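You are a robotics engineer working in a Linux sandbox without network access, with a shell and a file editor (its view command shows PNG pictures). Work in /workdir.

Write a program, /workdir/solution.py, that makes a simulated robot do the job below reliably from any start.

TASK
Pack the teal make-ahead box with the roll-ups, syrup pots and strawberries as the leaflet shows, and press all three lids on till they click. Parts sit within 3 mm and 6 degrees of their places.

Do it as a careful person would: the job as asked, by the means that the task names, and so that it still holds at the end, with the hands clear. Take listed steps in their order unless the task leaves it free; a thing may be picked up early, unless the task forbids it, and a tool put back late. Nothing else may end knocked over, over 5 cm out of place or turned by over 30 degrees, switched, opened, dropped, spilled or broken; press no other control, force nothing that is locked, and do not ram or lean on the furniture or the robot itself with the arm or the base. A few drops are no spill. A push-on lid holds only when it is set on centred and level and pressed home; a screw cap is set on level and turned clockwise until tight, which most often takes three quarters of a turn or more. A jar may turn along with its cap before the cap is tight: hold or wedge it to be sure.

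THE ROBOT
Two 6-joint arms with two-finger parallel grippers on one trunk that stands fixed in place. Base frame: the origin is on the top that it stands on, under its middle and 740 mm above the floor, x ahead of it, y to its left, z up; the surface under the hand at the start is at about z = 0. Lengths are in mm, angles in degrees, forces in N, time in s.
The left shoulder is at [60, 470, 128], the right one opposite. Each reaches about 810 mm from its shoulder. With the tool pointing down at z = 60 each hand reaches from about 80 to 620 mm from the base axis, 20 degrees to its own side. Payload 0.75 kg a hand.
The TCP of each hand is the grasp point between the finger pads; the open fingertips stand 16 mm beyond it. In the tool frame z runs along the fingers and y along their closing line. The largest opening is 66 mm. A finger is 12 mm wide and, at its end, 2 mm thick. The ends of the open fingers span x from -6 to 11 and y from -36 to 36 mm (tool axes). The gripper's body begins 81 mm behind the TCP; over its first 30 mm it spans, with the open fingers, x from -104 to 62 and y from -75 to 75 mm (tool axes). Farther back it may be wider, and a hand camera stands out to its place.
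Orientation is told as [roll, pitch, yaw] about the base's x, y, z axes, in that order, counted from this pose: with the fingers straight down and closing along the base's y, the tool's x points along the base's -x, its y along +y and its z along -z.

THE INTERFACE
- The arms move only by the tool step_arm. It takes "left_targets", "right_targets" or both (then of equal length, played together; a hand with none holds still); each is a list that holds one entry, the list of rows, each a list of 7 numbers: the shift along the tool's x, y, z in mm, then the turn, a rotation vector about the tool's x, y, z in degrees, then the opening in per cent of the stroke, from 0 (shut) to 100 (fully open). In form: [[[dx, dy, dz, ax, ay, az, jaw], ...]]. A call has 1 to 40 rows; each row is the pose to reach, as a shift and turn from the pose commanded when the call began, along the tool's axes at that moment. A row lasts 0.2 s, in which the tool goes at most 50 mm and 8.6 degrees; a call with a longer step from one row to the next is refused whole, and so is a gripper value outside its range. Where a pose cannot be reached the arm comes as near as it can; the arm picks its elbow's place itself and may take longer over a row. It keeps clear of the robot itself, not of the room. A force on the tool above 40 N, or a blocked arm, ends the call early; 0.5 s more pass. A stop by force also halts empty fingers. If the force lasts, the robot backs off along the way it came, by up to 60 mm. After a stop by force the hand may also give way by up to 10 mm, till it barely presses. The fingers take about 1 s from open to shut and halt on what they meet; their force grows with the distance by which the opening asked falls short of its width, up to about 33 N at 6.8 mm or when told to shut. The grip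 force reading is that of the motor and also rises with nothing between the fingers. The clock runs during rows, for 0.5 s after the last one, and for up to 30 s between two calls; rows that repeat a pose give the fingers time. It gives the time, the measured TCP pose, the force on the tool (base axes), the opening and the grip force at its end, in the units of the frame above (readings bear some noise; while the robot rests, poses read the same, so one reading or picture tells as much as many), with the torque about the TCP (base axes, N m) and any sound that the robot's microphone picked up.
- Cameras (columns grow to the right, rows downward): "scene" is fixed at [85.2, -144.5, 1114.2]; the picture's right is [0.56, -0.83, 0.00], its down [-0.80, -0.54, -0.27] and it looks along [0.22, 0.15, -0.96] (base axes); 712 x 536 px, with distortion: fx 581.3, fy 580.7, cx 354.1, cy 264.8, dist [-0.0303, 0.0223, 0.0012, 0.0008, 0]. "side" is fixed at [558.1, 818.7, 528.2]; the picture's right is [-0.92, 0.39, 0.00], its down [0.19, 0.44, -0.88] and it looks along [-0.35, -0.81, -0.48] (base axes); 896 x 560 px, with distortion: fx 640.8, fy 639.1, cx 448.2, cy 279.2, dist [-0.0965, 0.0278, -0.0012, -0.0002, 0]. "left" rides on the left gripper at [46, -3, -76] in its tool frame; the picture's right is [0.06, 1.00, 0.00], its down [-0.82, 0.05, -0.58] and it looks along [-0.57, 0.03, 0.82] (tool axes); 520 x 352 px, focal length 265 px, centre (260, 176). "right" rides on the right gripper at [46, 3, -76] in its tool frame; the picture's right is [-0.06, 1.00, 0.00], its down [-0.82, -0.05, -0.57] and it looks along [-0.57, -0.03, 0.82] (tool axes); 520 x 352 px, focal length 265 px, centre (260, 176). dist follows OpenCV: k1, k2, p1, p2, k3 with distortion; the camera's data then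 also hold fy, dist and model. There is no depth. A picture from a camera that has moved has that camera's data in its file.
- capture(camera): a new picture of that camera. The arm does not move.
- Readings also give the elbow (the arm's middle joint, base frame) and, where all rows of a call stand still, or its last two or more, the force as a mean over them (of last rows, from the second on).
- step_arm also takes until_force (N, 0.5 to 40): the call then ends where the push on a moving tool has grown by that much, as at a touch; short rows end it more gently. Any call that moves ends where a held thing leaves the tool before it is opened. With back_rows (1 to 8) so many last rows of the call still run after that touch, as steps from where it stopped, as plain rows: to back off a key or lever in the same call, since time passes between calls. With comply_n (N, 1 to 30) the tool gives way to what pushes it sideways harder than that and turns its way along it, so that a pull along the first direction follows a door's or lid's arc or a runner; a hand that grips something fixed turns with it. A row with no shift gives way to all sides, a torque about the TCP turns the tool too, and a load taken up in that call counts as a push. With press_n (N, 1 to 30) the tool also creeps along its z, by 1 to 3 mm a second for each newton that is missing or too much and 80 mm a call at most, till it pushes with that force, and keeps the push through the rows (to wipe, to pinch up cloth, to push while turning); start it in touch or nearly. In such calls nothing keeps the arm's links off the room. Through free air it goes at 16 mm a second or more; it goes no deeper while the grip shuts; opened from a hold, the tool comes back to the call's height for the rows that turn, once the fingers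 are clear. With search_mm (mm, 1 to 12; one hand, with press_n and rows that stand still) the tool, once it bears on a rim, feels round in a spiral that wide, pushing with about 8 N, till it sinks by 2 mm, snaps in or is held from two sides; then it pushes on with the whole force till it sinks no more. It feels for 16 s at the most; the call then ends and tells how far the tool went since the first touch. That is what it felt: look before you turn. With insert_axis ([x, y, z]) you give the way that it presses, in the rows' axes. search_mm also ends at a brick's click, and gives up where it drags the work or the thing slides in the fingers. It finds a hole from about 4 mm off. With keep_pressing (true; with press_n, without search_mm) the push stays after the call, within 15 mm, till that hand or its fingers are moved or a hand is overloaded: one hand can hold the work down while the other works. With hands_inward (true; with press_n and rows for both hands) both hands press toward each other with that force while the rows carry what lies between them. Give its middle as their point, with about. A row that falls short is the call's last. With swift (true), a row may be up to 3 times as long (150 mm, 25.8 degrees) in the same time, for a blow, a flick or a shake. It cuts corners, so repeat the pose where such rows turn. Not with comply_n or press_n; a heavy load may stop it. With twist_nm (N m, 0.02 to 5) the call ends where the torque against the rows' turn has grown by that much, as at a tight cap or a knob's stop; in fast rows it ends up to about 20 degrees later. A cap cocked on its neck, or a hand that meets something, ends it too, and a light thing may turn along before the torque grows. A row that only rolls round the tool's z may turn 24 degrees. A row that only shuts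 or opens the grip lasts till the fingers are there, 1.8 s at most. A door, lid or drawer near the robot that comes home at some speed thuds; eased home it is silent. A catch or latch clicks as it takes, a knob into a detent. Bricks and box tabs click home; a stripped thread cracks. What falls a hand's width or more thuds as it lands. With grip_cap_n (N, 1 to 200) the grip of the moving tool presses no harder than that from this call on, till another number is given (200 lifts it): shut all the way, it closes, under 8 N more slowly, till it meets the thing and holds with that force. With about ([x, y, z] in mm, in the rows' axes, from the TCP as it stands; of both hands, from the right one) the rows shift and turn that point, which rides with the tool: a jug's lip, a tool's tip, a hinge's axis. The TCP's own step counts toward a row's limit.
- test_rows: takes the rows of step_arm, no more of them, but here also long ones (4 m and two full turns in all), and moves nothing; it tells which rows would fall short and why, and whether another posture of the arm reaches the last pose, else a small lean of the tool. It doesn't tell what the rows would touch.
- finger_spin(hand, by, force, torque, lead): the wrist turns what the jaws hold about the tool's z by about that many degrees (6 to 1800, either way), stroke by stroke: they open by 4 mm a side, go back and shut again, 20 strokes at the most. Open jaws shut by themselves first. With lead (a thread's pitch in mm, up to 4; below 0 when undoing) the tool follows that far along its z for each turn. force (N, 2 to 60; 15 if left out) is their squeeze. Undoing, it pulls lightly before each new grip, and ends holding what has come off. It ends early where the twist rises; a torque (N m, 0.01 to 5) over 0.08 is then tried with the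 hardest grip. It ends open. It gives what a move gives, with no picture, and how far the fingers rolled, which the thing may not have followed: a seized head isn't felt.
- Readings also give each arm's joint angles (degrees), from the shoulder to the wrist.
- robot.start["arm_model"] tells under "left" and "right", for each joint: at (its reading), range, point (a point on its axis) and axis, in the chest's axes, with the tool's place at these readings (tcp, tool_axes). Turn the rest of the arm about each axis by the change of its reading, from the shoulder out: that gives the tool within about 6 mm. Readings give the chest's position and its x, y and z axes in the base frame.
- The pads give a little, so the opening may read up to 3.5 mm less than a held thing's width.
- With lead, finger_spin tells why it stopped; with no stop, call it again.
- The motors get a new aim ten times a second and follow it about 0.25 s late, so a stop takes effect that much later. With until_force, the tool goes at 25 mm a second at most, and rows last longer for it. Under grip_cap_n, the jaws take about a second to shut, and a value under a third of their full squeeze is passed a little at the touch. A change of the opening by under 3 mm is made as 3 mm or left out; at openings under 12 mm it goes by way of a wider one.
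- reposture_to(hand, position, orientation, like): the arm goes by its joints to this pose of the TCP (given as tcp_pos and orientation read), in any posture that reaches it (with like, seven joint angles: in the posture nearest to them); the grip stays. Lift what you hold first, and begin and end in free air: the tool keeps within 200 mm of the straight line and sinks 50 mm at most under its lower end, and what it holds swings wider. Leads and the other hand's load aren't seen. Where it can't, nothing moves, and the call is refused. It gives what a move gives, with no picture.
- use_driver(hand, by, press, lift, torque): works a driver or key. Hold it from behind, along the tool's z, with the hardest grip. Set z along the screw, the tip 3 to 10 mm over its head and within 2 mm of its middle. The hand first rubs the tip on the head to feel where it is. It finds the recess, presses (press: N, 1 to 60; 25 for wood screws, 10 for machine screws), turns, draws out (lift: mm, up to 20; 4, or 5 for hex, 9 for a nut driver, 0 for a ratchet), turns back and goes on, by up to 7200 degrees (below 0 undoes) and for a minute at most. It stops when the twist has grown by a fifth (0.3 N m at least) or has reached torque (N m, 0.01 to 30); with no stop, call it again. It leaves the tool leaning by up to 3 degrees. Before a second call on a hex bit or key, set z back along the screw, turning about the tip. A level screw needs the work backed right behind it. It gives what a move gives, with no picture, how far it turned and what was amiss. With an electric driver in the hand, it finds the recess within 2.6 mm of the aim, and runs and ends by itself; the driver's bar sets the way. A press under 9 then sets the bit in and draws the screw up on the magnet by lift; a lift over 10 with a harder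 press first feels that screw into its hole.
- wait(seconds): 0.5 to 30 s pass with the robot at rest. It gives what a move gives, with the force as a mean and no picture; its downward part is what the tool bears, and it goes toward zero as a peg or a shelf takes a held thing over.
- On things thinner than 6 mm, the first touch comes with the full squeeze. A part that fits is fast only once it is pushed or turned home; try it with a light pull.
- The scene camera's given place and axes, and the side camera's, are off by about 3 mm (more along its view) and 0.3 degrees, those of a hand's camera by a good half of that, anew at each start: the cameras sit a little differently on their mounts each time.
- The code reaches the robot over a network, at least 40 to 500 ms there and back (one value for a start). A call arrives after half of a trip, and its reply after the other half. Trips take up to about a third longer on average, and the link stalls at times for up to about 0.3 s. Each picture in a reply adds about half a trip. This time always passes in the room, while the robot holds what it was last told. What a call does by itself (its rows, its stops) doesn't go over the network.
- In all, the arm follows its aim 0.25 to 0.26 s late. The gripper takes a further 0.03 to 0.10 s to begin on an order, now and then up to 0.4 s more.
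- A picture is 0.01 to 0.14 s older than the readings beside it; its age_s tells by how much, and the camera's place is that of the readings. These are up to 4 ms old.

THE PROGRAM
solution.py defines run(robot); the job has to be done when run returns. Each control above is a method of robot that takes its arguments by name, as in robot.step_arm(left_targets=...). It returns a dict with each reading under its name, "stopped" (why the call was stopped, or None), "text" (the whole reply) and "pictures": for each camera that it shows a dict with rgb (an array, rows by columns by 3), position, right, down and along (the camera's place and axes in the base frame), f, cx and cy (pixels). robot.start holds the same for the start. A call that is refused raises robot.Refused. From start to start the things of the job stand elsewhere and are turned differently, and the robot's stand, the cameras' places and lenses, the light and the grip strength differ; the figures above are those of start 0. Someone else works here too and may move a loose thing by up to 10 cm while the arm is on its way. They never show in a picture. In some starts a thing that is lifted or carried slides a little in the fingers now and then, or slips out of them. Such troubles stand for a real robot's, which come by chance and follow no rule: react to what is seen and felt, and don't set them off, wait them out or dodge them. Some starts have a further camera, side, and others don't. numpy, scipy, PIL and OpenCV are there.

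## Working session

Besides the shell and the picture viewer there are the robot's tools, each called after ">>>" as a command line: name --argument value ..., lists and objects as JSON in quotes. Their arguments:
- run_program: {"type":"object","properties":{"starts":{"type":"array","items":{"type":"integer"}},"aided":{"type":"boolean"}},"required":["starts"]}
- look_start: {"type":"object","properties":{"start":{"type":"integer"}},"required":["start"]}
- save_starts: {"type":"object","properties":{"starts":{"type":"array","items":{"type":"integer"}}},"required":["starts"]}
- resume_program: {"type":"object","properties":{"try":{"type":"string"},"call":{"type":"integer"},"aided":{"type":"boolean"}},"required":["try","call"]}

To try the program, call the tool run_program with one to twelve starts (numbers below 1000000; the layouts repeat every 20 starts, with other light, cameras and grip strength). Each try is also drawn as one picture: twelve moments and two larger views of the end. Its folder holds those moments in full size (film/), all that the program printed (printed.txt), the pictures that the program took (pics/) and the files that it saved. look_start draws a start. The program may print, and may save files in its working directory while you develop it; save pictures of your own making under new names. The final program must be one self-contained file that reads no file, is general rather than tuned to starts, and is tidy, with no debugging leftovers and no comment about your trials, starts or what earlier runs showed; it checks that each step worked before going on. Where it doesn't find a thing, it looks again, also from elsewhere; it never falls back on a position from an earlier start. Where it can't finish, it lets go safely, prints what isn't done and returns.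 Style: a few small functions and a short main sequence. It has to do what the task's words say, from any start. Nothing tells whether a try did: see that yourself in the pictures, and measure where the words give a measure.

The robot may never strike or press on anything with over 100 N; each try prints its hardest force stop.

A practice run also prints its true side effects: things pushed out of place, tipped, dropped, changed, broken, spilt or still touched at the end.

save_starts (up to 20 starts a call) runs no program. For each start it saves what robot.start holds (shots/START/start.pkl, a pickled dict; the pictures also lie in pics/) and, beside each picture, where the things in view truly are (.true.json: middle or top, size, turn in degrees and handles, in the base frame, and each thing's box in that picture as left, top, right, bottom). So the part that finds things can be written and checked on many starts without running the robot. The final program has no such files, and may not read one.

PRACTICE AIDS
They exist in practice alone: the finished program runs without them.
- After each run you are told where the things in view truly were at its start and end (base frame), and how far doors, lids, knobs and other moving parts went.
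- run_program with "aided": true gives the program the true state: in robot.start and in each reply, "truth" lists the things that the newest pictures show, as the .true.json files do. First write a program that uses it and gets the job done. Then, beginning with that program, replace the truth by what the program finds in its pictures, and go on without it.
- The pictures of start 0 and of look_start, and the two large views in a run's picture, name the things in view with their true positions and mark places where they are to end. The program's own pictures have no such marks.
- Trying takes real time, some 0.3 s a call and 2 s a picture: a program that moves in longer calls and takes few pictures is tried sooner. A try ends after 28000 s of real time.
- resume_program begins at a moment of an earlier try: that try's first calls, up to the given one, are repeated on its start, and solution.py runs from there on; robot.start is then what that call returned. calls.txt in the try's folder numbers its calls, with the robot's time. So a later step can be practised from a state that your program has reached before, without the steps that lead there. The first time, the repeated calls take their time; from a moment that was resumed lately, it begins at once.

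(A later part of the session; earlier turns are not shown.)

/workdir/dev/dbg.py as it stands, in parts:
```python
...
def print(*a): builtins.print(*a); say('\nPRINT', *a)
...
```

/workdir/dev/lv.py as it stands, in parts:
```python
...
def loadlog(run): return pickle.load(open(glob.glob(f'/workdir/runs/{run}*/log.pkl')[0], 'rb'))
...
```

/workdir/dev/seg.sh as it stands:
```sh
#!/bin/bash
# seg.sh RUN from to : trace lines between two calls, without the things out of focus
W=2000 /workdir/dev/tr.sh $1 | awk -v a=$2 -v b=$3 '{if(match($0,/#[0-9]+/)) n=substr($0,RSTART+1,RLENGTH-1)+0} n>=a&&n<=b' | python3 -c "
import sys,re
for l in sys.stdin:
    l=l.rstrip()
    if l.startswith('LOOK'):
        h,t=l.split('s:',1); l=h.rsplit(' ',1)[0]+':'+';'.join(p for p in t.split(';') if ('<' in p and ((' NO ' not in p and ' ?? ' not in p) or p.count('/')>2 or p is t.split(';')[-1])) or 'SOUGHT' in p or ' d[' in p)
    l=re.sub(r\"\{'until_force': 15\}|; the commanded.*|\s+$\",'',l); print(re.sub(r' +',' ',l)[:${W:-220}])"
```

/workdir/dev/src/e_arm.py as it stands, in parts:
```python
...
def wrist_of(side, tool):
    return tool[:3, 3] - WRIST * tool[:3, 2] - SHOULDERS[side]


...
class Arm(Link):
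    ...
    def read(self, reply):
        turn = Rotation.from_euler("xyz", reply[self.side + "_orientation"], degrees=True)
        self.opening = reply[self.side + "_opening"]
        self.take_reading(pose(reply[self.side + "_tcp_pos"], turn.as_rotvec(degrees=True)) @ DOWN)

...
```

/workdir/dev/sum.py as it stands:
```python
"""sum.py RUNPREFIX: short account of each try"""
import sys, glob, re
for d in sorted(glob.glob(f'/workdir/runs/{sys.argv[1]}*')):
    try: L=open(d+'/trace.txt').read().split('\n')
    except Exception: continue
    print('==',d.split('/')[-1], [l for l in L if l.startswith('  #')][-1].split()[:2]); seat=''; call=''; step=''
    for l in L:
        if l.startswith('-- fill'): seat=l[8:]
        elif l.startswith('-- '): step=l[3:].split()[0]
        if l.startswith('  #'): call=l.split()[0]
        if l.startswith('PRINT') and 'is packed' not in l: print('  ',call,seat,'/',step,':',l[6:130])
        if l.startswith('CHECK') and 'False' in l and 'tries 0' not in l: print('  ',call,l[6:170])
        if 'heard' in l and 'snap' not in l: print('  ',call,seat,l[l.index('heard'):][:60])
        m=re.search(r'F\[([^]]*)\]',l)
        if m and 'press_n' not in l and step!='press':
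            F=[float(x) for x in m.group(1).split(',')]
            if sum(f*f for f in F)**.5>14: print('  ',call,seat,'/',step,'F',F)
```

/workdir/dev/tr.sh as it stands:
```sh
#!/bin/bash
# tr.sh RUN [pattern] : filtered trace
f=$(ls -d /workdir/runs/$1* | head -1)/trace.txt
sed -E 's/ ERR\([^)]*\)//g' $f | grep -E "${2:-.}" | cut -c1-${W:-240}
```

```bash
cd /workdir; python3 dev/sum.py 025 | cut -c1-190; python3 dev/score.py 025
```

```text
== 025_start10 ['#581', 't=860']
   #195 rack False offset [3.17 0.89 0.35] tries 1 rel [ -3.1   0.7   0.5  -0.3   0.3 179.7] TRUE in box (-55.0 0.0 4.0 | 0.0 tilt 0.0) 0
   #201 rack False offset [2.98 0.98 0.41] tries 1 rel [ -2.9   0.7   0.5  -0.3   0.3 179.6] TRUE in box (-55.0 0.0 4.0 | 0.0 tilt 0.0) 0
   #284 rack False offset [3.34 1.33 0.32] tries 2 rel [ -3.1  -1.1   0.8  -0.4   0.3 180. ] TRUE in box (-54.0 -1.0 4.0 | 0.0 tilt 0.0) 0
   #290 rack False offset [2.84 1.38 0.33] tries 2 rel [ -2.7  -0.9   0.8  -0.4   0.3 179.9] TRUE in box (-54.0 -1.0 4.0 | 0.0 tilt 0.0) 0
   #543 box lid / approach : Setback: the box lid is not where it was
== 025_start14 ['#729', 't=1280']
   #152 rack / carry : Setback: stopped in row 5 (left hand): the held thing left the tool; the commanded pose is now the measured one
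   #160 rack False offset [402.2    0.92   0.42] tries 1 rel [-341.   213.2    0.6    0.2    0.2 -179.6] TRUE in box (-395.0 213.0 4.0 | 0.0 tilt 0.0) 0
   #256 rack False offset [5.45 0.64 0.12] tries 2 rel [ -5.3   1.3   0.4  -0.1  -0.2 179.9] TRUE in box (-54.0 0.0 4.0 | 0.0 tilt 0.0) 0
   #262 rack False offset [4.85 0.67 0.16] tries 2 rel [ -4.7   1.3   0.4  -0.2  -0.1 179.9] TRUE in box (-54.0 0.0 4.0 | 0.0 tilt 0.0) 0
   #266 rack / grasp : Setback: the rack is not where it was
   #273 rack False offset [3.45 0.65 0.17] tries 3 rel [ -3.2   1.2   0.5  -0.2   0.1 179.9] TRUE in box (-54.0 0.0 4.0 | 0.0 tilt 0.0) 0
   #277 rack / grasp : Setback: the rack is not where it was
   #284 rack False offset [2.89 0.6  0.17] tries 4 rel [ -2.6   1.3   0.5  -0.1  -0.  179.8] TRUE in box (-54.0 0.0 4.0 | 0.0 tilt 0.0) 0
   #288 rack / grasp : Setback: the rack is not where it was
   #295 rack False offset [2.67 0.55 0.15] tries 4 rel [ -2.3   1.3   0.5  -0.1   0.  179.9] TRUE in box (-54.0 0.0 4.0 | 0.0 tilt 0.0) 0
   #299 rack / grasp : Setback: the rack is not where it was
   #488 pot lid False offset [4.01 1.53 0.24] tries 1 rel [ 3.7 -1.4  1.4  0.1  0.2 75.1] TRUE in box (85.0 47.0 30.8 | -91.0 tilt 0.0) 0
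   #620 strawberry False offset [2.26 0.14 0.96] tries 1 rel [ 0.4 -2.2  0.   0.2  0.3  0.9] TRUE in box (40.0 -46.0 4.3 | 94.0 tilt 0.0) 0
   #656 box lid / carry : Setback: the box is not where it was
   #681 box lid / approach : Setback: the box is not where it was
   #702 box lid / approach : Setback: the box is not where it was
   #726 box lid / recover : Stopped: the box is nowhere to be seen
   #729 box lid / recover : Not done: box lid
== 025_start15 ['#565', 't=1168']
   #240 roll-up False offset [2.4  0.78 0.17] tries 1 rel [-0.  -2.4  0.8  0.1  0.   0.2] TRUE in box (-53.1 63.1 21.0 | 0.0 tilt 0.0) 12
   #360 syrup pot / grasp : Setback: the syrup pot is not where it was
   #367 syrup pot False offset [506.94  -0.09   0.02] tries 1 rel [-468.2  194.4   -0.1   -0.    -0.    91.3] TRUE in box (-384.7 149.3 4.5 | 40.0 tilt 0.0) 0
== 025_start4 ['#580', 't=900']
   #164 rack False offset [2.75 0.81 0.09] tries 1 rel [  -2.6   -0.9    0.7    0.     0.1 -179.9] TRUE in box (-56.0 0.0 4.0 | 0.0 tilt 0.0) 0
   #242 roll-up False offset [2.45 0.9  0.23] tries 1 rel [-0.4 -2.4  0.7 -0.1 -0.2  0.1] TRUE in box (-53.0 63.0 21.0 | 0.0 tilt 0.0) 12
   #260 roll-up False offset [2.66 0.93 0.47] tries 2 rel [-1.4 -2.3  0.8 -0.1 -0.1 -0.4] TRUE in box (-52.0 65.0 21.0 | 0.0 tilt 0.0) 13
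   #445 pot lid / approach : Setback: the pot lid is not where it was
== 025_start5 ['#670', 't=1002']
   #244 rack False offset [3.01 0.84 0.26] tries 1 rel [  -3.    -0.1    0.5    0.3   -0.1 -179.8] TRUE in box (-55.0 -1.0 4.0 | 0.0 tilt 0.0) 0
   #250 rack False offset [2.74 0.89 0.22] tries 1 rel [  -2.7   -0.     0.6    0.3   -0.2 -179.9] TRUE in box (-55.0 -1.0 4.0 | 0.0 tilt 0.0) 0
   #601 box lid / approach : Setback: the box is not where it was
   #609 box lid / approach : Setback: the box is not where it was
   #617 box lid / approach : Setback: the box is not where it was
   #625 box lid / approach : Setback: the box is not where it was
   #633 box lid / approach : Setback: the box is not where it was
   #641 box lid / approach : Setback: the box is not where it was
   #649 box lid / approach : Setback: the box is not where it was
   #657 box lid / approach : Setback: the box is not where it was
   #665 box lid / approach : Setback: the box is not where it was
   #668 box lid / recover : Stopped: the box lid could not be put in place
   #670 box lid / recover : Not done: box lid
== 025_start6 ['#589', 't=1178']
   #162 rack False offset [2.63 0.91 0.21] tries 1 rel [ -2.1   1.5   0.5  -0.2   0.3 179.9] TRUE in box (-56.0 1.0 4.0 | 0.0 tilt 0.0) 0
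== 025_start8 ['#579', 't=968']
   #164 rack False offset [2.37 1.39 0.33] tries 1 rel [ -2.3  -0.6   0.8  -0.4   0.4 179.9] TRUE in box (-56.0 -1.0 4.0 | 0.0 tilt 0.0) 0
== 025_start9 ['#560', 't=919']
   #167 rack False offset [2.15 0.45 0.35] tries 1 rel [-1.9  1.  -0.2  0.3 -0.1  0.1] TRUE in box (-56.0 2.0 4.0 | 180.0 tilt 0.0) 0
   #325 syrup pot / grasp : Setback: stopped in row 6 (left hand): the held thing left the tool; the commanded pose is now the measured one
   #333 syrup pot False offset [438.23   0.19   0.07] tries 1 rel [-438.    14.6    0.2    0.    -0.1   90.1] TRUE in box (-353.0 64.0 4.5 | 4.0 tilt 0.0) 0
025_start10  divid: 1.0 divid: 1.2 rack: 1.4 roll-: 1.9 1.1 0.2 0.9 pot: 2.4 1.7 lid: 1.7 2.4 straw: 1.7 1.2 lid: 0.0
025_start14  divid: 1.0 divid: 1.1 rack: 1.0 roll-: 1.5 2.1 0.2 1.3 pot: 1.1 1.1 lid: 1.1 1.1 straw: 1.2/4° 0.2 lid: 0.0
025_start15  divid: 1.3 divid: 0.5 rack: 1.9 roll-: 2.1 1.9 1.1 2.8! pot: 1.5 0.6 lid: 0.9 1.6 straw: 0.6 0.7 lid: 2.2
025_start4  divid: 1.0 divid: 0.5 rack: 1.4 roll-: 0.9 1.1 1.3 1.2 pot: 1.8 0.5 lid: 0.5 1.8 straw: 1.3 0.8 lid: 1.0
025_start5  divid: 1.0 divid: 1.5 rack: 1.0 roll-: 0.1 1.0 2.3 2.1 pot: 3.2! 2.5 lid: 3.2! 2.5 straw: 1.0/4° 0.8/4° lid: 0.0
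025_start6  divid: 1.3 divid: 1.8 rack: 0.9 roll-: 1.8 1.1 0.8 2.1 pot: 2.0 0.8 lid: 1.7 2.0 straw: 1.4 2.4 lid: 1.4
025_start8  divid: 1.4 divid: 1.5 rack: 1.4 roll-: 0.1 1.3 2.4 2.1 pot: 1.5 1.8 lid: 1.8 2.5 straw: 2.0 1.3 lid: 0.0
025_start9  divid: 0.0 divid: 1.1 rack: 1.0 roll-: 2.3 0.9 1.5 2.1 pot: 1.5 1.1 lid: 1.1 1.5 straw: 0.8 1.6 lid: 1.0
```

```bash
cd /workdir && W=200 dev/seg.sh 025_start5 584 610; W=200 dev/seg.sh 025_start14 650 682
```

```text
 #584 t=899 r (196.2 12.6 101.8 | -89.8 tilt 0.5) o15.5 F[-0.7, 0.2, -1.0] g33.4 miss [ 0.6 0.2 -0.1]
 #585 t=900 r (196.5 13.6 91.2 | -89.8 tilt 0.5) o15.5 F[-0.8, 0.2, -0.5] g33.1 miss [ 0.9 1.2 -0.7]
LOOK 230 #586 right: box lid <0.99/0.99/0 0.98/0.98/0>
LOOK 231 #587 left: box <0.51/0.51/0 0.48/0.48/1>; box lid <0.87/0.87/0 0.83/0.83/0>
-- insert box lid right
 #588 t=902 r (196.2 13.2 87.9 | -89.8 tilt 0.2) o15.5 F[0.9, 4.1, -1.5] g32.8 miss [ 0.6 0.9 -2.1]
 #589 t=903 r (196.5 13.6 85.2 | -89.8 tilt 0.2) o15.5 F[1.0, 3.6, -1.2] g32.9 miss [0.9 1.2 2.7]
LOOK 232 #590 right: box lid <0.99/0.99/0 0.99/0.99/0>
LOOK 233 #591 left: box ?? <0.50/0.50/0 0.47/0.47/1>; box lid <0.90/0.90/0 0.90/0.90/0>
 #592 t=907 r (196.1 13.2 83.4 | -89.7 tilt 0.3) o15.5 F[-0.8, -1.3, -1.3] g33.5 miss [0.5 0.8 0.9]
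LOOK 234 #593 right: box lid <0.99/0.99/0 0.99/0.99/0>
LOOK 235 #594 left: box ?? <0.49/0.49/0 0.38/0.38/2>; box lid <0.88/0.88/0 0.88/0.88/0>
 #595 t=909 r (196.5 13.2 80.9 | -89.7 tilt 0.2) o15.5 F[0.0, -1.8, 3.3] g32.7 miss [0.9 0.9 0.9]
-- let_go box lid box right
 #596 t=911 r (196.4 12.8 81.0 | -89.7 tilt 0.1) o31.4 F[-0.5, -1.7, -0.6] g0.0
 #597 t=912 r (196.4 14.4 112.1 | -89.7 tilt 0.2) o31.4 F[0.6, 0.8, -1.2] g0.0 miss [-0. 1.7 2.1]
-- approach box lid left
 #598 t=915 r (269.4 -182.9 209.8 | -70.0 tilt 32.4) o65.9 F[2.8, 1.2, 0.0] g0.1 miss [ 0.5 1.8 -1.9]
 #599 t=918 l (195.3 42.0 179.6 | 90.1 tilt 0.5) o65.9 F[-0.7, 3.1, -0.7] g0.0 miss [-1.1 0. 2.6]
LOOK 236 #600 left: box lid <0.98/0.98/0 0.98/0.98/0>
 #601 t=919 l (198.1 9.5 109.4 | 90.5 tilt 0.1) o65.9 F[-0.5, 2.7, -1.0] g0.0 miss [ 1.7 2.7 -0.6]
LOOK 237 #602 left: box lid <1.00/1.00/0 1.00/1.00/0>
LOOK 238 #603 right: box NO <0.23/0.23/2 0.35/0.35/1>
PRINT Setback: the box is not where it was
-- recover
 #604 t=922 l (197.2 8.4 168.4 | 90.4 tilt 1.2) o65.9 F[-0.3, 0.9, -1.0] g0.1
 #605 t=924 l (166.2 110.9 216.1 | 106.0 tilt 6.6) o65.9 F[0.0, -3.0, 1.4] g0.3 miss [-1.3 0.7 -2. ]
LOOK 239 #606 left: box d[-0. 1.3 0. 0. 0. -0. ]; SOUGHT box (197.8 8.5 0.0 | -89.6 tilt 0.0)
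-- approach box lid left
 #607 t=927 l (198.8 40.1 177.5 | 90.9 tilt 0.2) o65.9 F[-1.1, 3.3, -1.1] g0.1 miss [ 0.4 -0.2 0.1]
LOOK 240 #608 left: box lid <0.98/0.98/4 0.99/0.99/0> d[ 2.5 2.7 -0.2 -0. 0. -0. ]
 #609 t=928 l (198.2 7.6 109.3 | 90.6 tilt 0.1) o65.9 F[-1.9, 3.4, -0.8] g0.1 miss [ 2.2 -0.3 -0.9]
LOOK 241 #610 left: box lid <1.00/1.00/0 1.00/1.00/0>
LOOK 257 #650 right: box lid <1.00/1.00/0 1.00/1.00/0>
-- carry box lid right
 #651 t=1122 r (413.0 -213.5 110.2 | -90.0 tilt 1.1) o15.4 F[0.5, 0.6, -3.5] g31.4 miss [-1.1 -0.5 -2.4]
 #652 t=1129 r (193.8 85.5 108.0 | 90.1 tilt 0.4) o15.4 F[-1.5, -5.2, -2.6] g30.4 miss [-1. 0.4 -3.8]
LOOK 258 #653 right: box lid <0.96/0.96/3 0.97/0.97/0>
LOOK 259 #654 left: box ?? <0.41/0.47/1 0.40/0.48/0>; box lid <0.80/0.80/1 0.79/0.79/0>
 #655 t=1132 r (195.4 84.7 101.4 | 89.8 tilt 0.2) o15.4 F[1.9, 7.6, -0.8] g31.0 miss [ 0.6 -0.9 -0.5]
 #656 t=1133 r (195.7 86.4 91.1 | 89.8 tilt 0.1) o15.4 F[2.0, 7.3, -1.6] g31.1 miss [ 0.9 0.8 -0.8]
LOOK 260 #657 right: box lid <1.00/1.00/1 0.97/0.97/0>
LOOK 261 #658 left: box lid <0.84/0.84/0 0.83/0.83/0>
PRINT Setback: the box is not where it was
-- recover
 #659 t=1135 r (195.7 86.5 91.7 | 89.8 tilt 0.1) o15.4 F[1.0, 6.8, -1.5] g31.6
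 #660 t=1137 r (194.1 83.5 145.2 | 89.8 tilt 1.8) o15.4 F[-0.3, -2.6, -2.8] g31.7 ['right hand out of reach, approached as far as the arm can: row 4 (row 4: the arm is stretched; short by 9.0 mm and 0
LOOK 262 #661 left: SOUGHT box (194.4 88.2 -0.1 | -90.3 tilt 0.1)
-- carry box lid right
 #662 t=1140 r (193.9 83.3 146.5 | 89.9 tilt 1.8) o15.4 F[-0.6, -1.8, -1.2] g30.7 miss [-0. -0.1 1.2]
 #663 t=1141 r (196.4 83.1 94.4 | 90.0 tilt 2.5) o15.4 F[-0.8, -4.4, 0.2] g31.5 miss [ 2.1 -2.3 -17.5]
LOOK 263 #664 right: box lid <0.99/0.99/1 0.97/0.97/0>
LOOK 264 #665 left: box ?? <0.37/0.37/1 0.41/0.41/0>; box lid <0.91/0.91/0 0.88/0.88/0>
 #666 t=1144 r (194.0 84.7 101.9 | 89.8 tilt 0.4) o15.4 F[2.4, 7.5, -1.5] g30.9 miss [-0.3 -0.8 -0.1]
 #667 t=1145 r (194.8 89.1 105.0 | 89.9 tilt 1.1) o15.4 F[1.3, 2.3, 0.2] g31.4 miss [ 0.5 3.6 13. ]
LOOK 265 #668 right: box lid <0.98/0.98/0 0.96/0.96/0>
LOOK 266 #669 left: box ?? <0.41/0.52/0 0.40/0.51/0>; box lid <0.79/0.79/0 0.78/0.78/0>
-- insert box lid right
 #670 t=1148 r (193.5 85.1 82.1 | 89.9 tilt 0.9) o15.4 F[2.0, 6.5, 0.1] g31.3 miss [-0.8 -0.4 -7.9]
 #671 t=1150 r (193.8 84.6 81.2 | 89.9 tilt 0.7) o15.4 F[1.6, 5.0, 3.7] g30.9 miss [-0.5 -0.9 -1.3]
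LOOK 267 #672 right: box lid <0.96/0.96/0 0.96/0.96/0>
LOOK 268 #673 left: box lid <0.91/0.91/0 0.89/0.89/0>
 #674 t=1152 r (193.9 84.7 81.0 | 89.9 tilt 0.7) o15.4 F[-1.4, -4.6, 11.3] g31.2 miss [-0.4 -0.9 1. ]
-- let_go box lid box right
 #675 t=1153 r (197.2 85.9 77.3 | 89.6 tilt 0.6) o31.4 F[-0.1, -4.9, 5.2] g0.0 ['heard: snap']
 #676 t=1155 r (195.8 85.0 100.6 | 89.7 tilt 1.3) o31.4 F[-0.5, -4.8, 0.0] g0.0 miss [-1.2 -1.3 -9.4]
-- approach box lid left
 #677 t=1164 r (268.4 -106.5 201.6 | -70.0 tilt 31.4) o66.0 F[1.8, 2.2, -0.3] g0.0 miss [ 0.3 -0.6 -9.7]
 #678 t=1165 r (267.6 -106.2 211.1 | -70.1 tilt 31.8) o66.0 F[0.1, -0.3, -1.7] g0.0 miss [-0.6 -0.3 -0.2]
 #679 t=1168 l (199.5 120.5 178.4 | 89.7 tilt 0.6) o65.5 F[-1.1, 3.0, -2.2] g0.1 miss [ 1.8 -0.1 1.4]
LOOK 269 #680 left: box lid <0.92/0.92/2 0.91/0.91/0> d[-0.1 -2.4 -0.2 0.2 0.2 0.2]
 #681 t=1170 l (192.9 87.5 111.0 | 89.9 tilt 0.3) o65.5 F[0.8, -0.1, 1.7] g0.1 miss [-2.1 1.7 1.1]
LOOK 270 #682 left: box lid <0.99/0.99/1 0.99/0.99/0>
```

```bash
cd /workdir && python3 dev/lv.py 025_start5 233,238 2 1.5 && cp w/s.png w/s1.png && python3 dev/lv.py 025_start14 259,261 2 1.5 && python3 -c "
import cv2,numpy as np
cv2.imwrite('/workdir/w/s.png',np.vstack([cv2.imread('/workdir/w/s1.png'),cv2.imread('/workdir/w/s.png')]))"
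```

```text
(no output)
```

View /workdir/w/s.png

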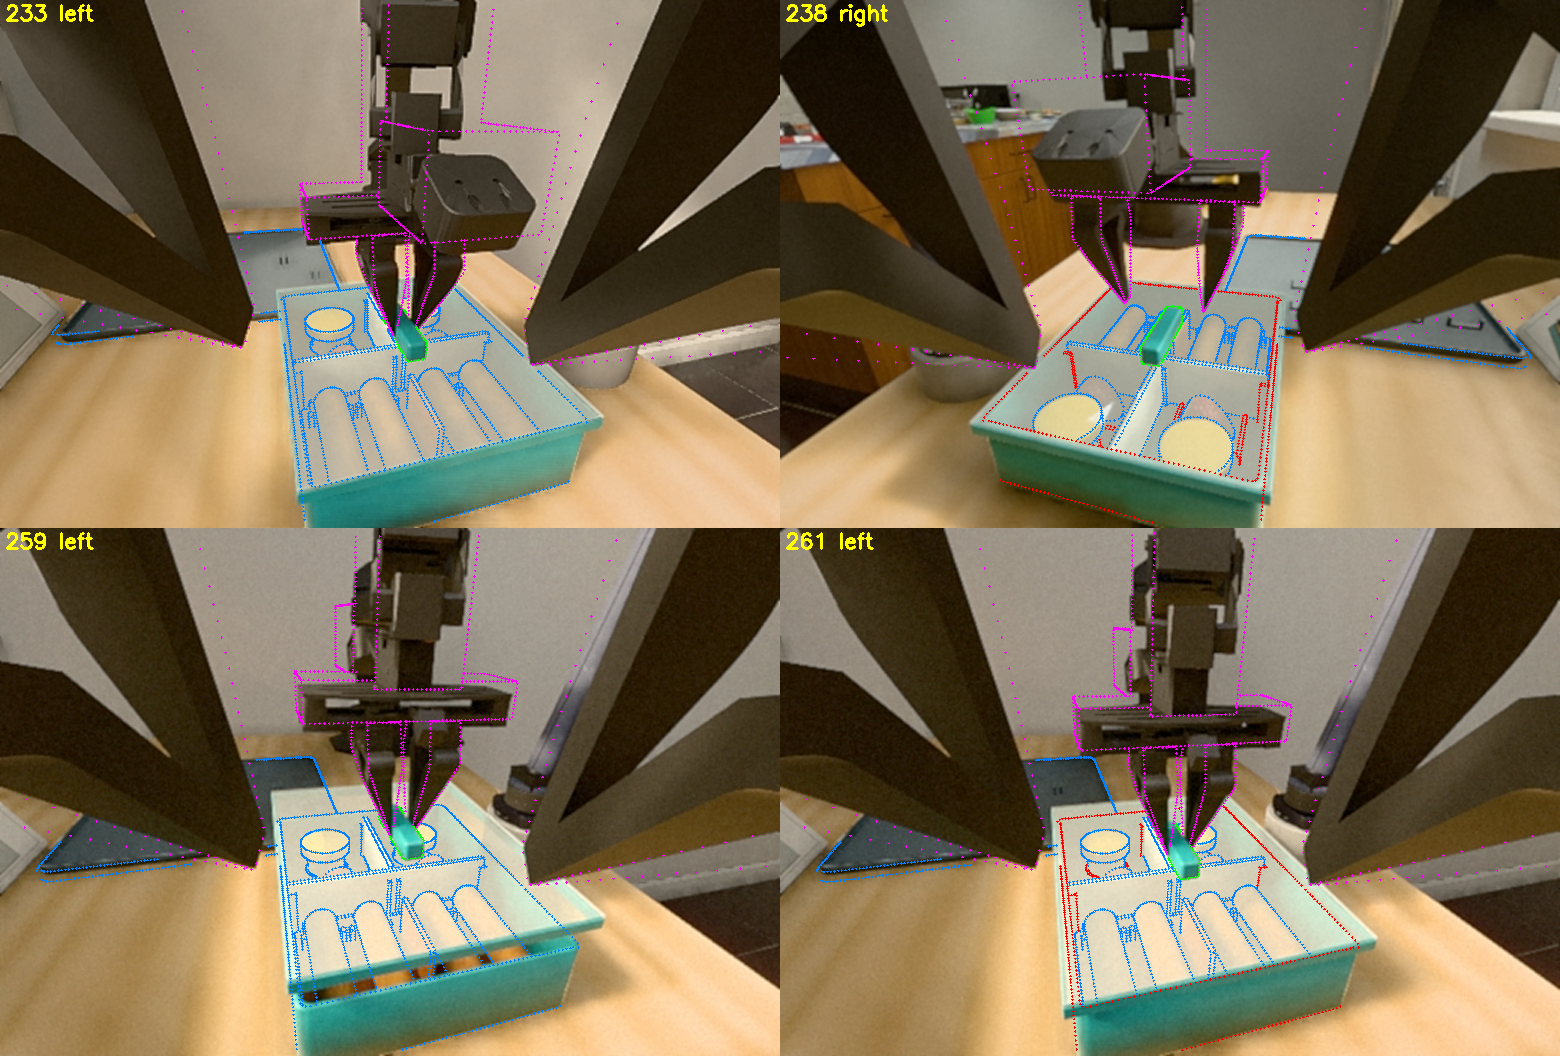

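```bash
cd /workdir && cat dev/tp.py; python3 dev/tp.py 025_start14 rack 62-112 | cut -c1-150; python3 - <<'EOF'
import sys; sys.argv=['x']; exec(open('/workdir/dev/lv.py').read().split("if __name__")[0])
L=loadlog('025_start14')
for i,l in enumerate(L):
    if l['kind']=='move' and 'out of reach' in l['r']['text']:
        print(norm(wrist_of(l['side'],l['aim'])), [t for t in l['r']['text'].split('\n') if 'reach' in t][0][:420], l['r'][l['side']+'_joint angles'])
EOF
```

```text
"""tp.py RUN kindname n,n-m : believed and true pose of the nearest thing of a kind"""
import sys; a=sys.argv[1:]; sys.argv=['x']; exec(open('/workdir/dev/lv.py').read().split("if __name__")[0])
TN={'box':'make-ahead box','rack':'roll-up rack','roll-up':'french toast roll-up','pot lid':'syrup pot lid','strawberry':'garnish strawberry','box lid':'make-ahead box lid'}
L=looks(a[0]); k=KIND[a[1]]
for n in [n for part in a[2].split(',') for n in range(int(part.split('-')[0]), int(part.split('-')[-1]) + 1)]:
    l=L[n]; c=[t for t in l['things'] if t[0]==a[1]]; h=[t for t in c if t[2]] or c
    for t in h:
        P=t[1]; mid=carried(P,(0,0,(k.top+k.bottom)/2)); tr=[u for u in l['truth'] or [] if u['name']==TN.get(a[1],a[1])]
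        u=min(tr,key=lambda u:norm(u['centre']-mid)) if tr else None
        B=[u for u in l['truth'] or [] if u['name']=='make-ahead box']; b=[t for t in l['things'] if t[0]=='box']
        print(n,l['name'],t[2],'bel',mid.round(1),'yaw %.1f pitch %.1f roll %.1f'%(heading(P),np.degrees(P[2,0]),np.degrees(P[2,1])),'| true',u and (u['centre'],u['yaw'],u['tilt'],u['foot_top_z']),'| box err',(b[0][1][:3,3]+(0,0,28)-B[0]['centre']).round(1) if B and b else '')
62 left left bel [413.7 481.1  48.3] yaw 90.0 pitch -0.2 roll -0.3 | true ([411.0, 481.0, 48.0], -90.0, 0, [27.0, 68.0]) | box err [ 1.2  1.2 -0.4]
63 left left bel [197.1 140.4  97.7] yaw 89.6 pitch 0.3 roll -0.5 | true ([196.0, 141.0, 98.0], -90.0, 0, [77.0, 118.0]) | box err [ 1.2  1.2 -0.4]
64 right left bel [197.3 140.6  98. ] yaw 89.5 pitch -0.7 roll -0.5 | true ([196.0, 141.0, 98.0], -90.0, 0, [77.0, 118.0]) | box err [ 1.   1.1 -0.4]
65 left left bel [196.5 142.8  79.3] yaw 89.8 pitch 0.5 roll -0.0 | true ([195.0, 143.0, 79.0], -90.0, 1, [58.0, 101.0]) | box err [ 1.   1.1 -0.5]
66 right left bel [196.5 142.7  79.3] yaw 89.8 pitch 0.4 roll -0.0 | true ([195.0, 143.0, 79.0], -90.0, 1, [57.0, 101.0]) | box err [ 0.9  1.  -0.4]
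67 left left bel [196.6 140.6  71. ] yaw 89.6 pitch 0.4 roll -0.0 | true ([195.0, 141.0, 71.0], -90.0, 1, [50.0, 92.0]) | box err [ 0.8  0.9 -0.5]
68 right left bel [196.6 140.5  71. ] yaw 89.6 pitch 0.3 roll 0.0 | true ([195.0, 141.0, 71.0], -90.0, 1, [49.0, 92.0]) | box err [ 0.8  0.9 -0.5]
69 left None bel [197.  140.7  24.2] yaw 89.6 pitch -0.3 roll -0.2 | true ([196.0, 141.0, 24.0], -90.0, 0, [4.0, 44.0]) | box err [ 1.  -0.2 -0.4]
70 left None bel [196.9 140.9  24.2] yaw 89.7 pitch -0.2 roll -0.2 | true ([196.0, 141.0, 24.0], -90.0, 0, [4.0, 44.0]) | box err [ 0.8  0.2 -0.5]
71 right None bel [196.7 141.1  24.5] yaw 89.7 pitch -0.1 roll -0.2 | true ([196.0, 141.0, 24.0], -90.0, 0, [4.0, 44.0]) | box err [ 0.6  0.4 -0.4]
72 left None bel [196.7 141.2  24.5] yaw 89.7 pitch -0.1 roll -0.1 | true ([196.0, 141.0, 24.0], -90.0, 0, [4.0, 44.0]) | box err [ 0.5  0.4 -0.4]
73 left None bel [196.6 141.2  24.6] yaw 89.7 pitch -0.2 roll -0.1 | true ([196.0, 141.0, 24.0], -90.0, 0, [4.0, 44.0]) | box err [ 0.5  0.4 -0.4]
74 left None bel [196.6 141.2  24.6] yaw 89.7 pitch -0.2 roll -0.1 | true ([196.0, 141.0, 24.0], -90.0, 0, [4.0, 44.0]) | box err [ 0.5  0.4 -0.4]
75 left None bel [196.6 141.1  24.6] yaw 89.7 pitch -0.2 roll -0.1 | true ([196.0, 141.0, 24.0], -90.0, 0, [4.0, 44.0]) | box err [ 0.5  0.3 -0.3]
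76 left None bel [196.6 141.1  24.6] yaw 89.8 pitch -0.1 roll -0.2 | true ([196.0, 141.0, 24.0], -90.0, 0, [4.0, 44.0]) | box err [ 0.5  0.3 -0.3]
77 right None bel [196.5 141.1  24.7] yaw 89.7 pitch -0.1 roll -0.1 | true ([196.0, 141.0, 24.0], -90.0, 0, [4.0, 44.0]) | box err [ 0.4  0.3 -0.3]
78 left None bel [196.5 141.   24.7] yaw 89.7 pitch -0.1 roll -0.1 | true ([196.0, 141.0, 24.0], -90.0, 0, [4.0, 44.0]) | box err [ 0.4  0.3 -0.3]
79 right None bel [196.5 141.1  24.7] yaw 89.7 pitch -0.0 roll -0.1 | true ([196.0, 141.0, 24.0], -90.0, 0, [4.0, 44.0]) | box err [ 0.4  0.3 -0.3]
80 left None bel [196.5 140.9  24.7] yaw 89.6 pitch -0.0 roll -0.1 | true ([196.0, 141.0, 24.0], -90.0, 0, [4.0, 44.0]) | box err [-0.   0.6 -0.3]
81 right None bel [196.5 141.   24.7] yaw 89.6 pitch -0.0 roll -0.1 | true ([196.0, 141.0, 24.0], -90.0, 0, [4.0, 44.0]) | box err [ 0.1  0.5 -0.3]
82 left None bel [196.5 141.2  24.7] yaw 89.7 pitch -0.0 roll -0.1 | true ([195.0, 141.0, 24.0], -90.0, 0, [4.0, 44.0]) | box err [ 0.7 -0.6 -0.3]
83 left None bel [196.5 141.1  24.7] yaw 89.7 pitch -0.0 roll -0.1 | true ([195.0, 141.0, 24.0], -90.0, 0, [4.0, 44.0]) | box err [ 0.6 -0.5 -0.3]
84 right None bel [196.3 141.1  24.7] yaw 89.6 pitch 0.0 roll -0.1 | true ([195.0, 141.0, 24.0], -90.0, 0, [4.0, 44.0]) | box err [ 0.3 -0.6 -0.3]
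85 left None bel [196.3 141.2  24.7] yaw 89.6 pitch 0.0 roll -0.1 | true ([195.0, 141.0, 24.0], -90.0, 0, [4.0, 44.0]) | box err [ 0.3 -0.5 -0.4]
86 left None bel [196.2 141.2  24.6] yaw 89.7 pitch 0.0 roll -0.1 | true ([195.0, 141.0, 24.0], -90.0, 0, [4.0, 44.0]) | box err [ 0.3 -0.5 -0.4]
87 left None bel [196.2 141.2  24.6] yaw 89.7 pitch 0.0 roll -0.1 | true ([195.0, 141.0, 24.0], -90.0, 0, [4.0, 44.0]) | box err [ 0.3 -0.5 -0.4]
88 left None bel [196.3 141.2  24.6] yaw 89.7 pitch 0.0 roll -0.1 | true ([195.0, 141.0, 24.0], -90.0, 0, [4.0, 44.0]) | box err [ 0.3 -0.6 -0.4]
89 left None bel [196.3 141.2  24.6] yaw 89.7 pitch 0.0 roll -0.1 | true ([195.0, 141.0, 24.0], -90.0, 0, [4.0, 44.0]) | box err [ 0.4 -0.5 -0.4]
90 right None bel [196.3 141.3  24.6] yaw 89.7 pitch 0.0 roll -0.1 | true ([195.0, 141.0, 24.0], -90.0, 0, [4.0, 44.0]) | box err [ 0.4 -0.4 -0.4]
91 left None bel [196.3 141.3  24.6] yaw 89.6 pitch 0.0 roll -0.1 | true ([195.0, 141.0, 24.0], -90.0, 0, [4.0, 44.0]) | box err [ 0.4 -0.4 -0.4]
92 right None bel [196.3 141.3  24.6] yaw 89.6 pitch 0.0 roll -0.1 | true ([195.0, 141.0, 24.0], -90.0, 0, [4.0, 44.0]) | box err [ 0.4 -0.4 -0.4]
93 left None bel [196.3 141.2  24.6] yaw 89.5 pitch 0.0 roll -0.1 | true ([195.0, 141.0, 24.0], -90.0, 0, [4.0, 44.0]) | box err [ 0.6 -0.2 -0.4]
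94 right None bel [196.3 141.2  24.6] yaw 89.5 pitch 0.0 roll -0.1 | true ([195.0, 141.0, 24.0], -90.0, 0, [4.0, 44.0]) | box err [ 0.4 -0.3 -0.4]
95 left None bel [196.3 135.6  24.7] yaw 89.5 pitch -0.0 roll -0.1 | true ([195.0, 141.0, 24.0], -90.0, 0, [4.0, 44.0]) | box err [ 0.2 -6.3 -0.4]
96 left None bel [196.7 140.9  24.7] yaw 89.9 pitch -0.0 roll -0.1 | true ([195.0, 141.0, 24.0], -90.0, 0, [4.0, 44.0]) | box err [ 0.3 -5.8 -0.4]
97 right None bel [196.7 141.2  24.7] yaw 89.9 pitch -0.1 roll -0.1 | true ([195.0, 141.0, 24.0], -90.0, 0, [4.0, 44.0]) | box err [ 0.3 -5.1 -0.4]
98 left None bel [196.7 141.1  24.7] yaw 89.9 pitch -0.1 roll -0.1 | true ([195.0, 141.0, 24.0], -90.0, 0, [4.0, 44.0]) | box err [ 0.3 -4.8 -0.4]
99 left None bel [196.7 141.1  24.7] yaw 89.8 pitch -0.1 roll -0.1 | true ([195.0, 141.0, 24.0], -90.0, 0, [4.0, 44.0]) | box err [ 0.3 -4.7 -0.4]
100 right None bel [196.6 141.3  24.7] yaw 89.8 pitch -0.1 roll -0.1 | true ([195.0, 141.0, 24.0], -90.0, 0, [4.0, 44.0]) | box err [ 0.1 -4.5 -0.4]
101 left None bel [196.5 141.2  24.7] yaw 89.8 pitch -0.1 roll -0.1 | true ([195.0, 141.0, 24.0], -90.0, 0, [4.0, 44.0]) | box err [ 0.1 -4.5 -0.4]
102 left None bel [197.2 140.2  24.4] yaw 89.7 pitch -0.0 roll -0.1 | true ([195.0, 141.0, 24.0], -90.0, 0, [4.0, 44.0]) | box err [ 0.2 -4.1 -0.4]
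103 left None bel [196.7 140.4  24.6] yaw 89.7 pitch -0.1 roll 0.1 | true ([195.0, 141.0, 24.0], -90.0, 0, [4.0, 44.0]) | box err [ 0.2 -4.1 -0.4]
104 left None bel [196.6 140.3  24.8] yaw 89.7 pitch -0.1 roll 0.0 | true ([195.0, 141.0, 24.0], -90.0, 0, [4.0, 44.0]) | box err [ 0.2 -4.  -0.4]
105 right None bel [196.6 140.5  24.8] yaw 89.7 pitch -0.1 roll 0.0 | true ([195.0, 141.0, 24.0], -90.0, 0, [4.0, 44.0]) | box err [ 0.2 -3.8 -0.4]
106 left None bel [196.6 140.4  24.9] yaw 89.6 pitch -0.2 roll -0.0 | true ([195.0, 141.0, 24.0], -90.0, 0, [4.0, 44.0]) | box err [ 0.2 -3.8 -0.4]
107 left None bel [197.8 139.1  24.2] yaw 88.9 pitch -0.0 roll -0.0 | true ([195.0, 141.0, 24.0], -90.0, 0, [4.0, 44.0]) | box err [ 0.1 -3.6 -0.4]
108 left None bel [196.8 139.8  24.6] yaw 89.5 pitch -0.0 roll 0.0 | true ([195.0, 141.0, 24.0], -90.0, 0, [4.0, 44.0]) | box err [ 0.1 -3.5 -0.4]
109 left None bel [196.7 139.9  24.7] yaw 89.6 pitch -0.1 roll -0.0 | true ([195.0, 141.0, 24.0], -90.0, 0, [4.0, 44.0]) | box err [ 0.1 -3.5 -0.4]
110 right None bel [196.7 140.1  24.8] yaw 89.5 pitch -0.0 roll -0.0 | true ([195.0, 141.0, 24.0], -90.0, 0, [4.0, 44.0]) | box err [ 0.1 -3.5 -0.4]
111 left None bel [196.7 140.   24.8] yaw 89.5 pitch -0.1 roll -0.0 | true ([195.0, 141.0, 24.0], -90.0, 0, [4.0, 44.0]) | box err [ 0.1 -3.5 -0.4]
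112 left None bel [197.2 139.4  24.3] yaw 89.4 pitch -0.0 roll -0.0 | true ([195.0, 141.0, 24.0], -90.0, 0, [4.0, 44.0]) | box err [ 0.1 -3.5 -0.4]
618.3566635624851 right hand out of reach, approached as far as the arm can: row 4 (row 4: the arm is stretched; short by 9.0 mm and 0.0 degrees) [77.6, 56.0, 0.0, 15.3, -2.4, 106.3, 167.0]
```

```bash
cd /workdir && grep -E '^LOOK (9[3-9]|10[0-5]) ' runs/025_start14/trace.txt | sed -E 's/ ERR\([^)]*\)//g' | python3 -c "
import sys,re
for l in sys.stdin:
    h,t=l.strip().split('s:',1); print(h[:22],[p.strip() for p in t.split(';') if p.strip().startswith(('box ','rack')) and 'lid' not in p])"; python3 dev/lv.py 025_start14 95,96,97,98 2 1.5
```

```text
LOOK 93 #249 left 0.4 ['box <0.81/0.81/0 0.90/0.88/0>', 'rack <0.73/0.80/0 0.73/0.81/0>']
LOOK 94 #250 right 0.7 ['box <0.69/0.66/1 0.68/0.66/1>', 'rack <0.91/0.46/0 0.96/0.50/0>']
LOOK 95 #255 left 0.6 ['box <0.61/0.55/3 0.78/0.66/25> d[ 6.2 -0.3 -0.   0.   0.   0.5]', 'rack ?? <0.46/0.41/2 0.55/0.59/2>']
LOOK 96 #257 left 0.5 ['box <0.91/0.79/9 0.91/0.78/1>', 'rack <0.55/0.47/2 0.74/0.76/2> d[ 5.  -0.5  0.1 -0.   0.1  0.3]']
LOOK 97 #258 right 0.7 ['box <0.73/0.68/6 0.75/0.71/1>', 'rack <0.70/0.42/0 0.62/0.47/0>']
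LOOK 98 #261 left 0.6 ['box <0.81/0.70/5 0.80/0.69/2>', 'rack <0.71/0.71/2 0.72/0.71/1>']
LOOK 99 #263 left 0.6 ['box <0.91/0.74/10 0.93/0.76/3>', 'rack <0.55/0.71/0 0.54/0.72/0>']
LOOK 100 #264 right 0. ['box <0.85/0.74/3 0.87/0.76/0>', 'rack ?? <0.43/0.41/0>']
LOOK 101 #267 left 0.4 ['rack NO <0.30/0.68/1 0.30/0.68/0>']
LOOK 102 #270 left 1.6 []
LOOK 103 #272 left 0.6 ['box <0.82/0.70/7 0.83/0.70/2>', 'rack <0.73/0.73/2 0.73/0.72/1>']
LOOK 104 #274 left 0.5 ['box <0.92/0.76/4 0.93/0.77/4>', 'rack <0.71/0.77/1 0.72/0.78/1>']
LOOK 105 #275 right 0. ['box <0.85/0.74/1 0.86/0.74/0>', 'rack ?? <0.45/0.45/0>']
```

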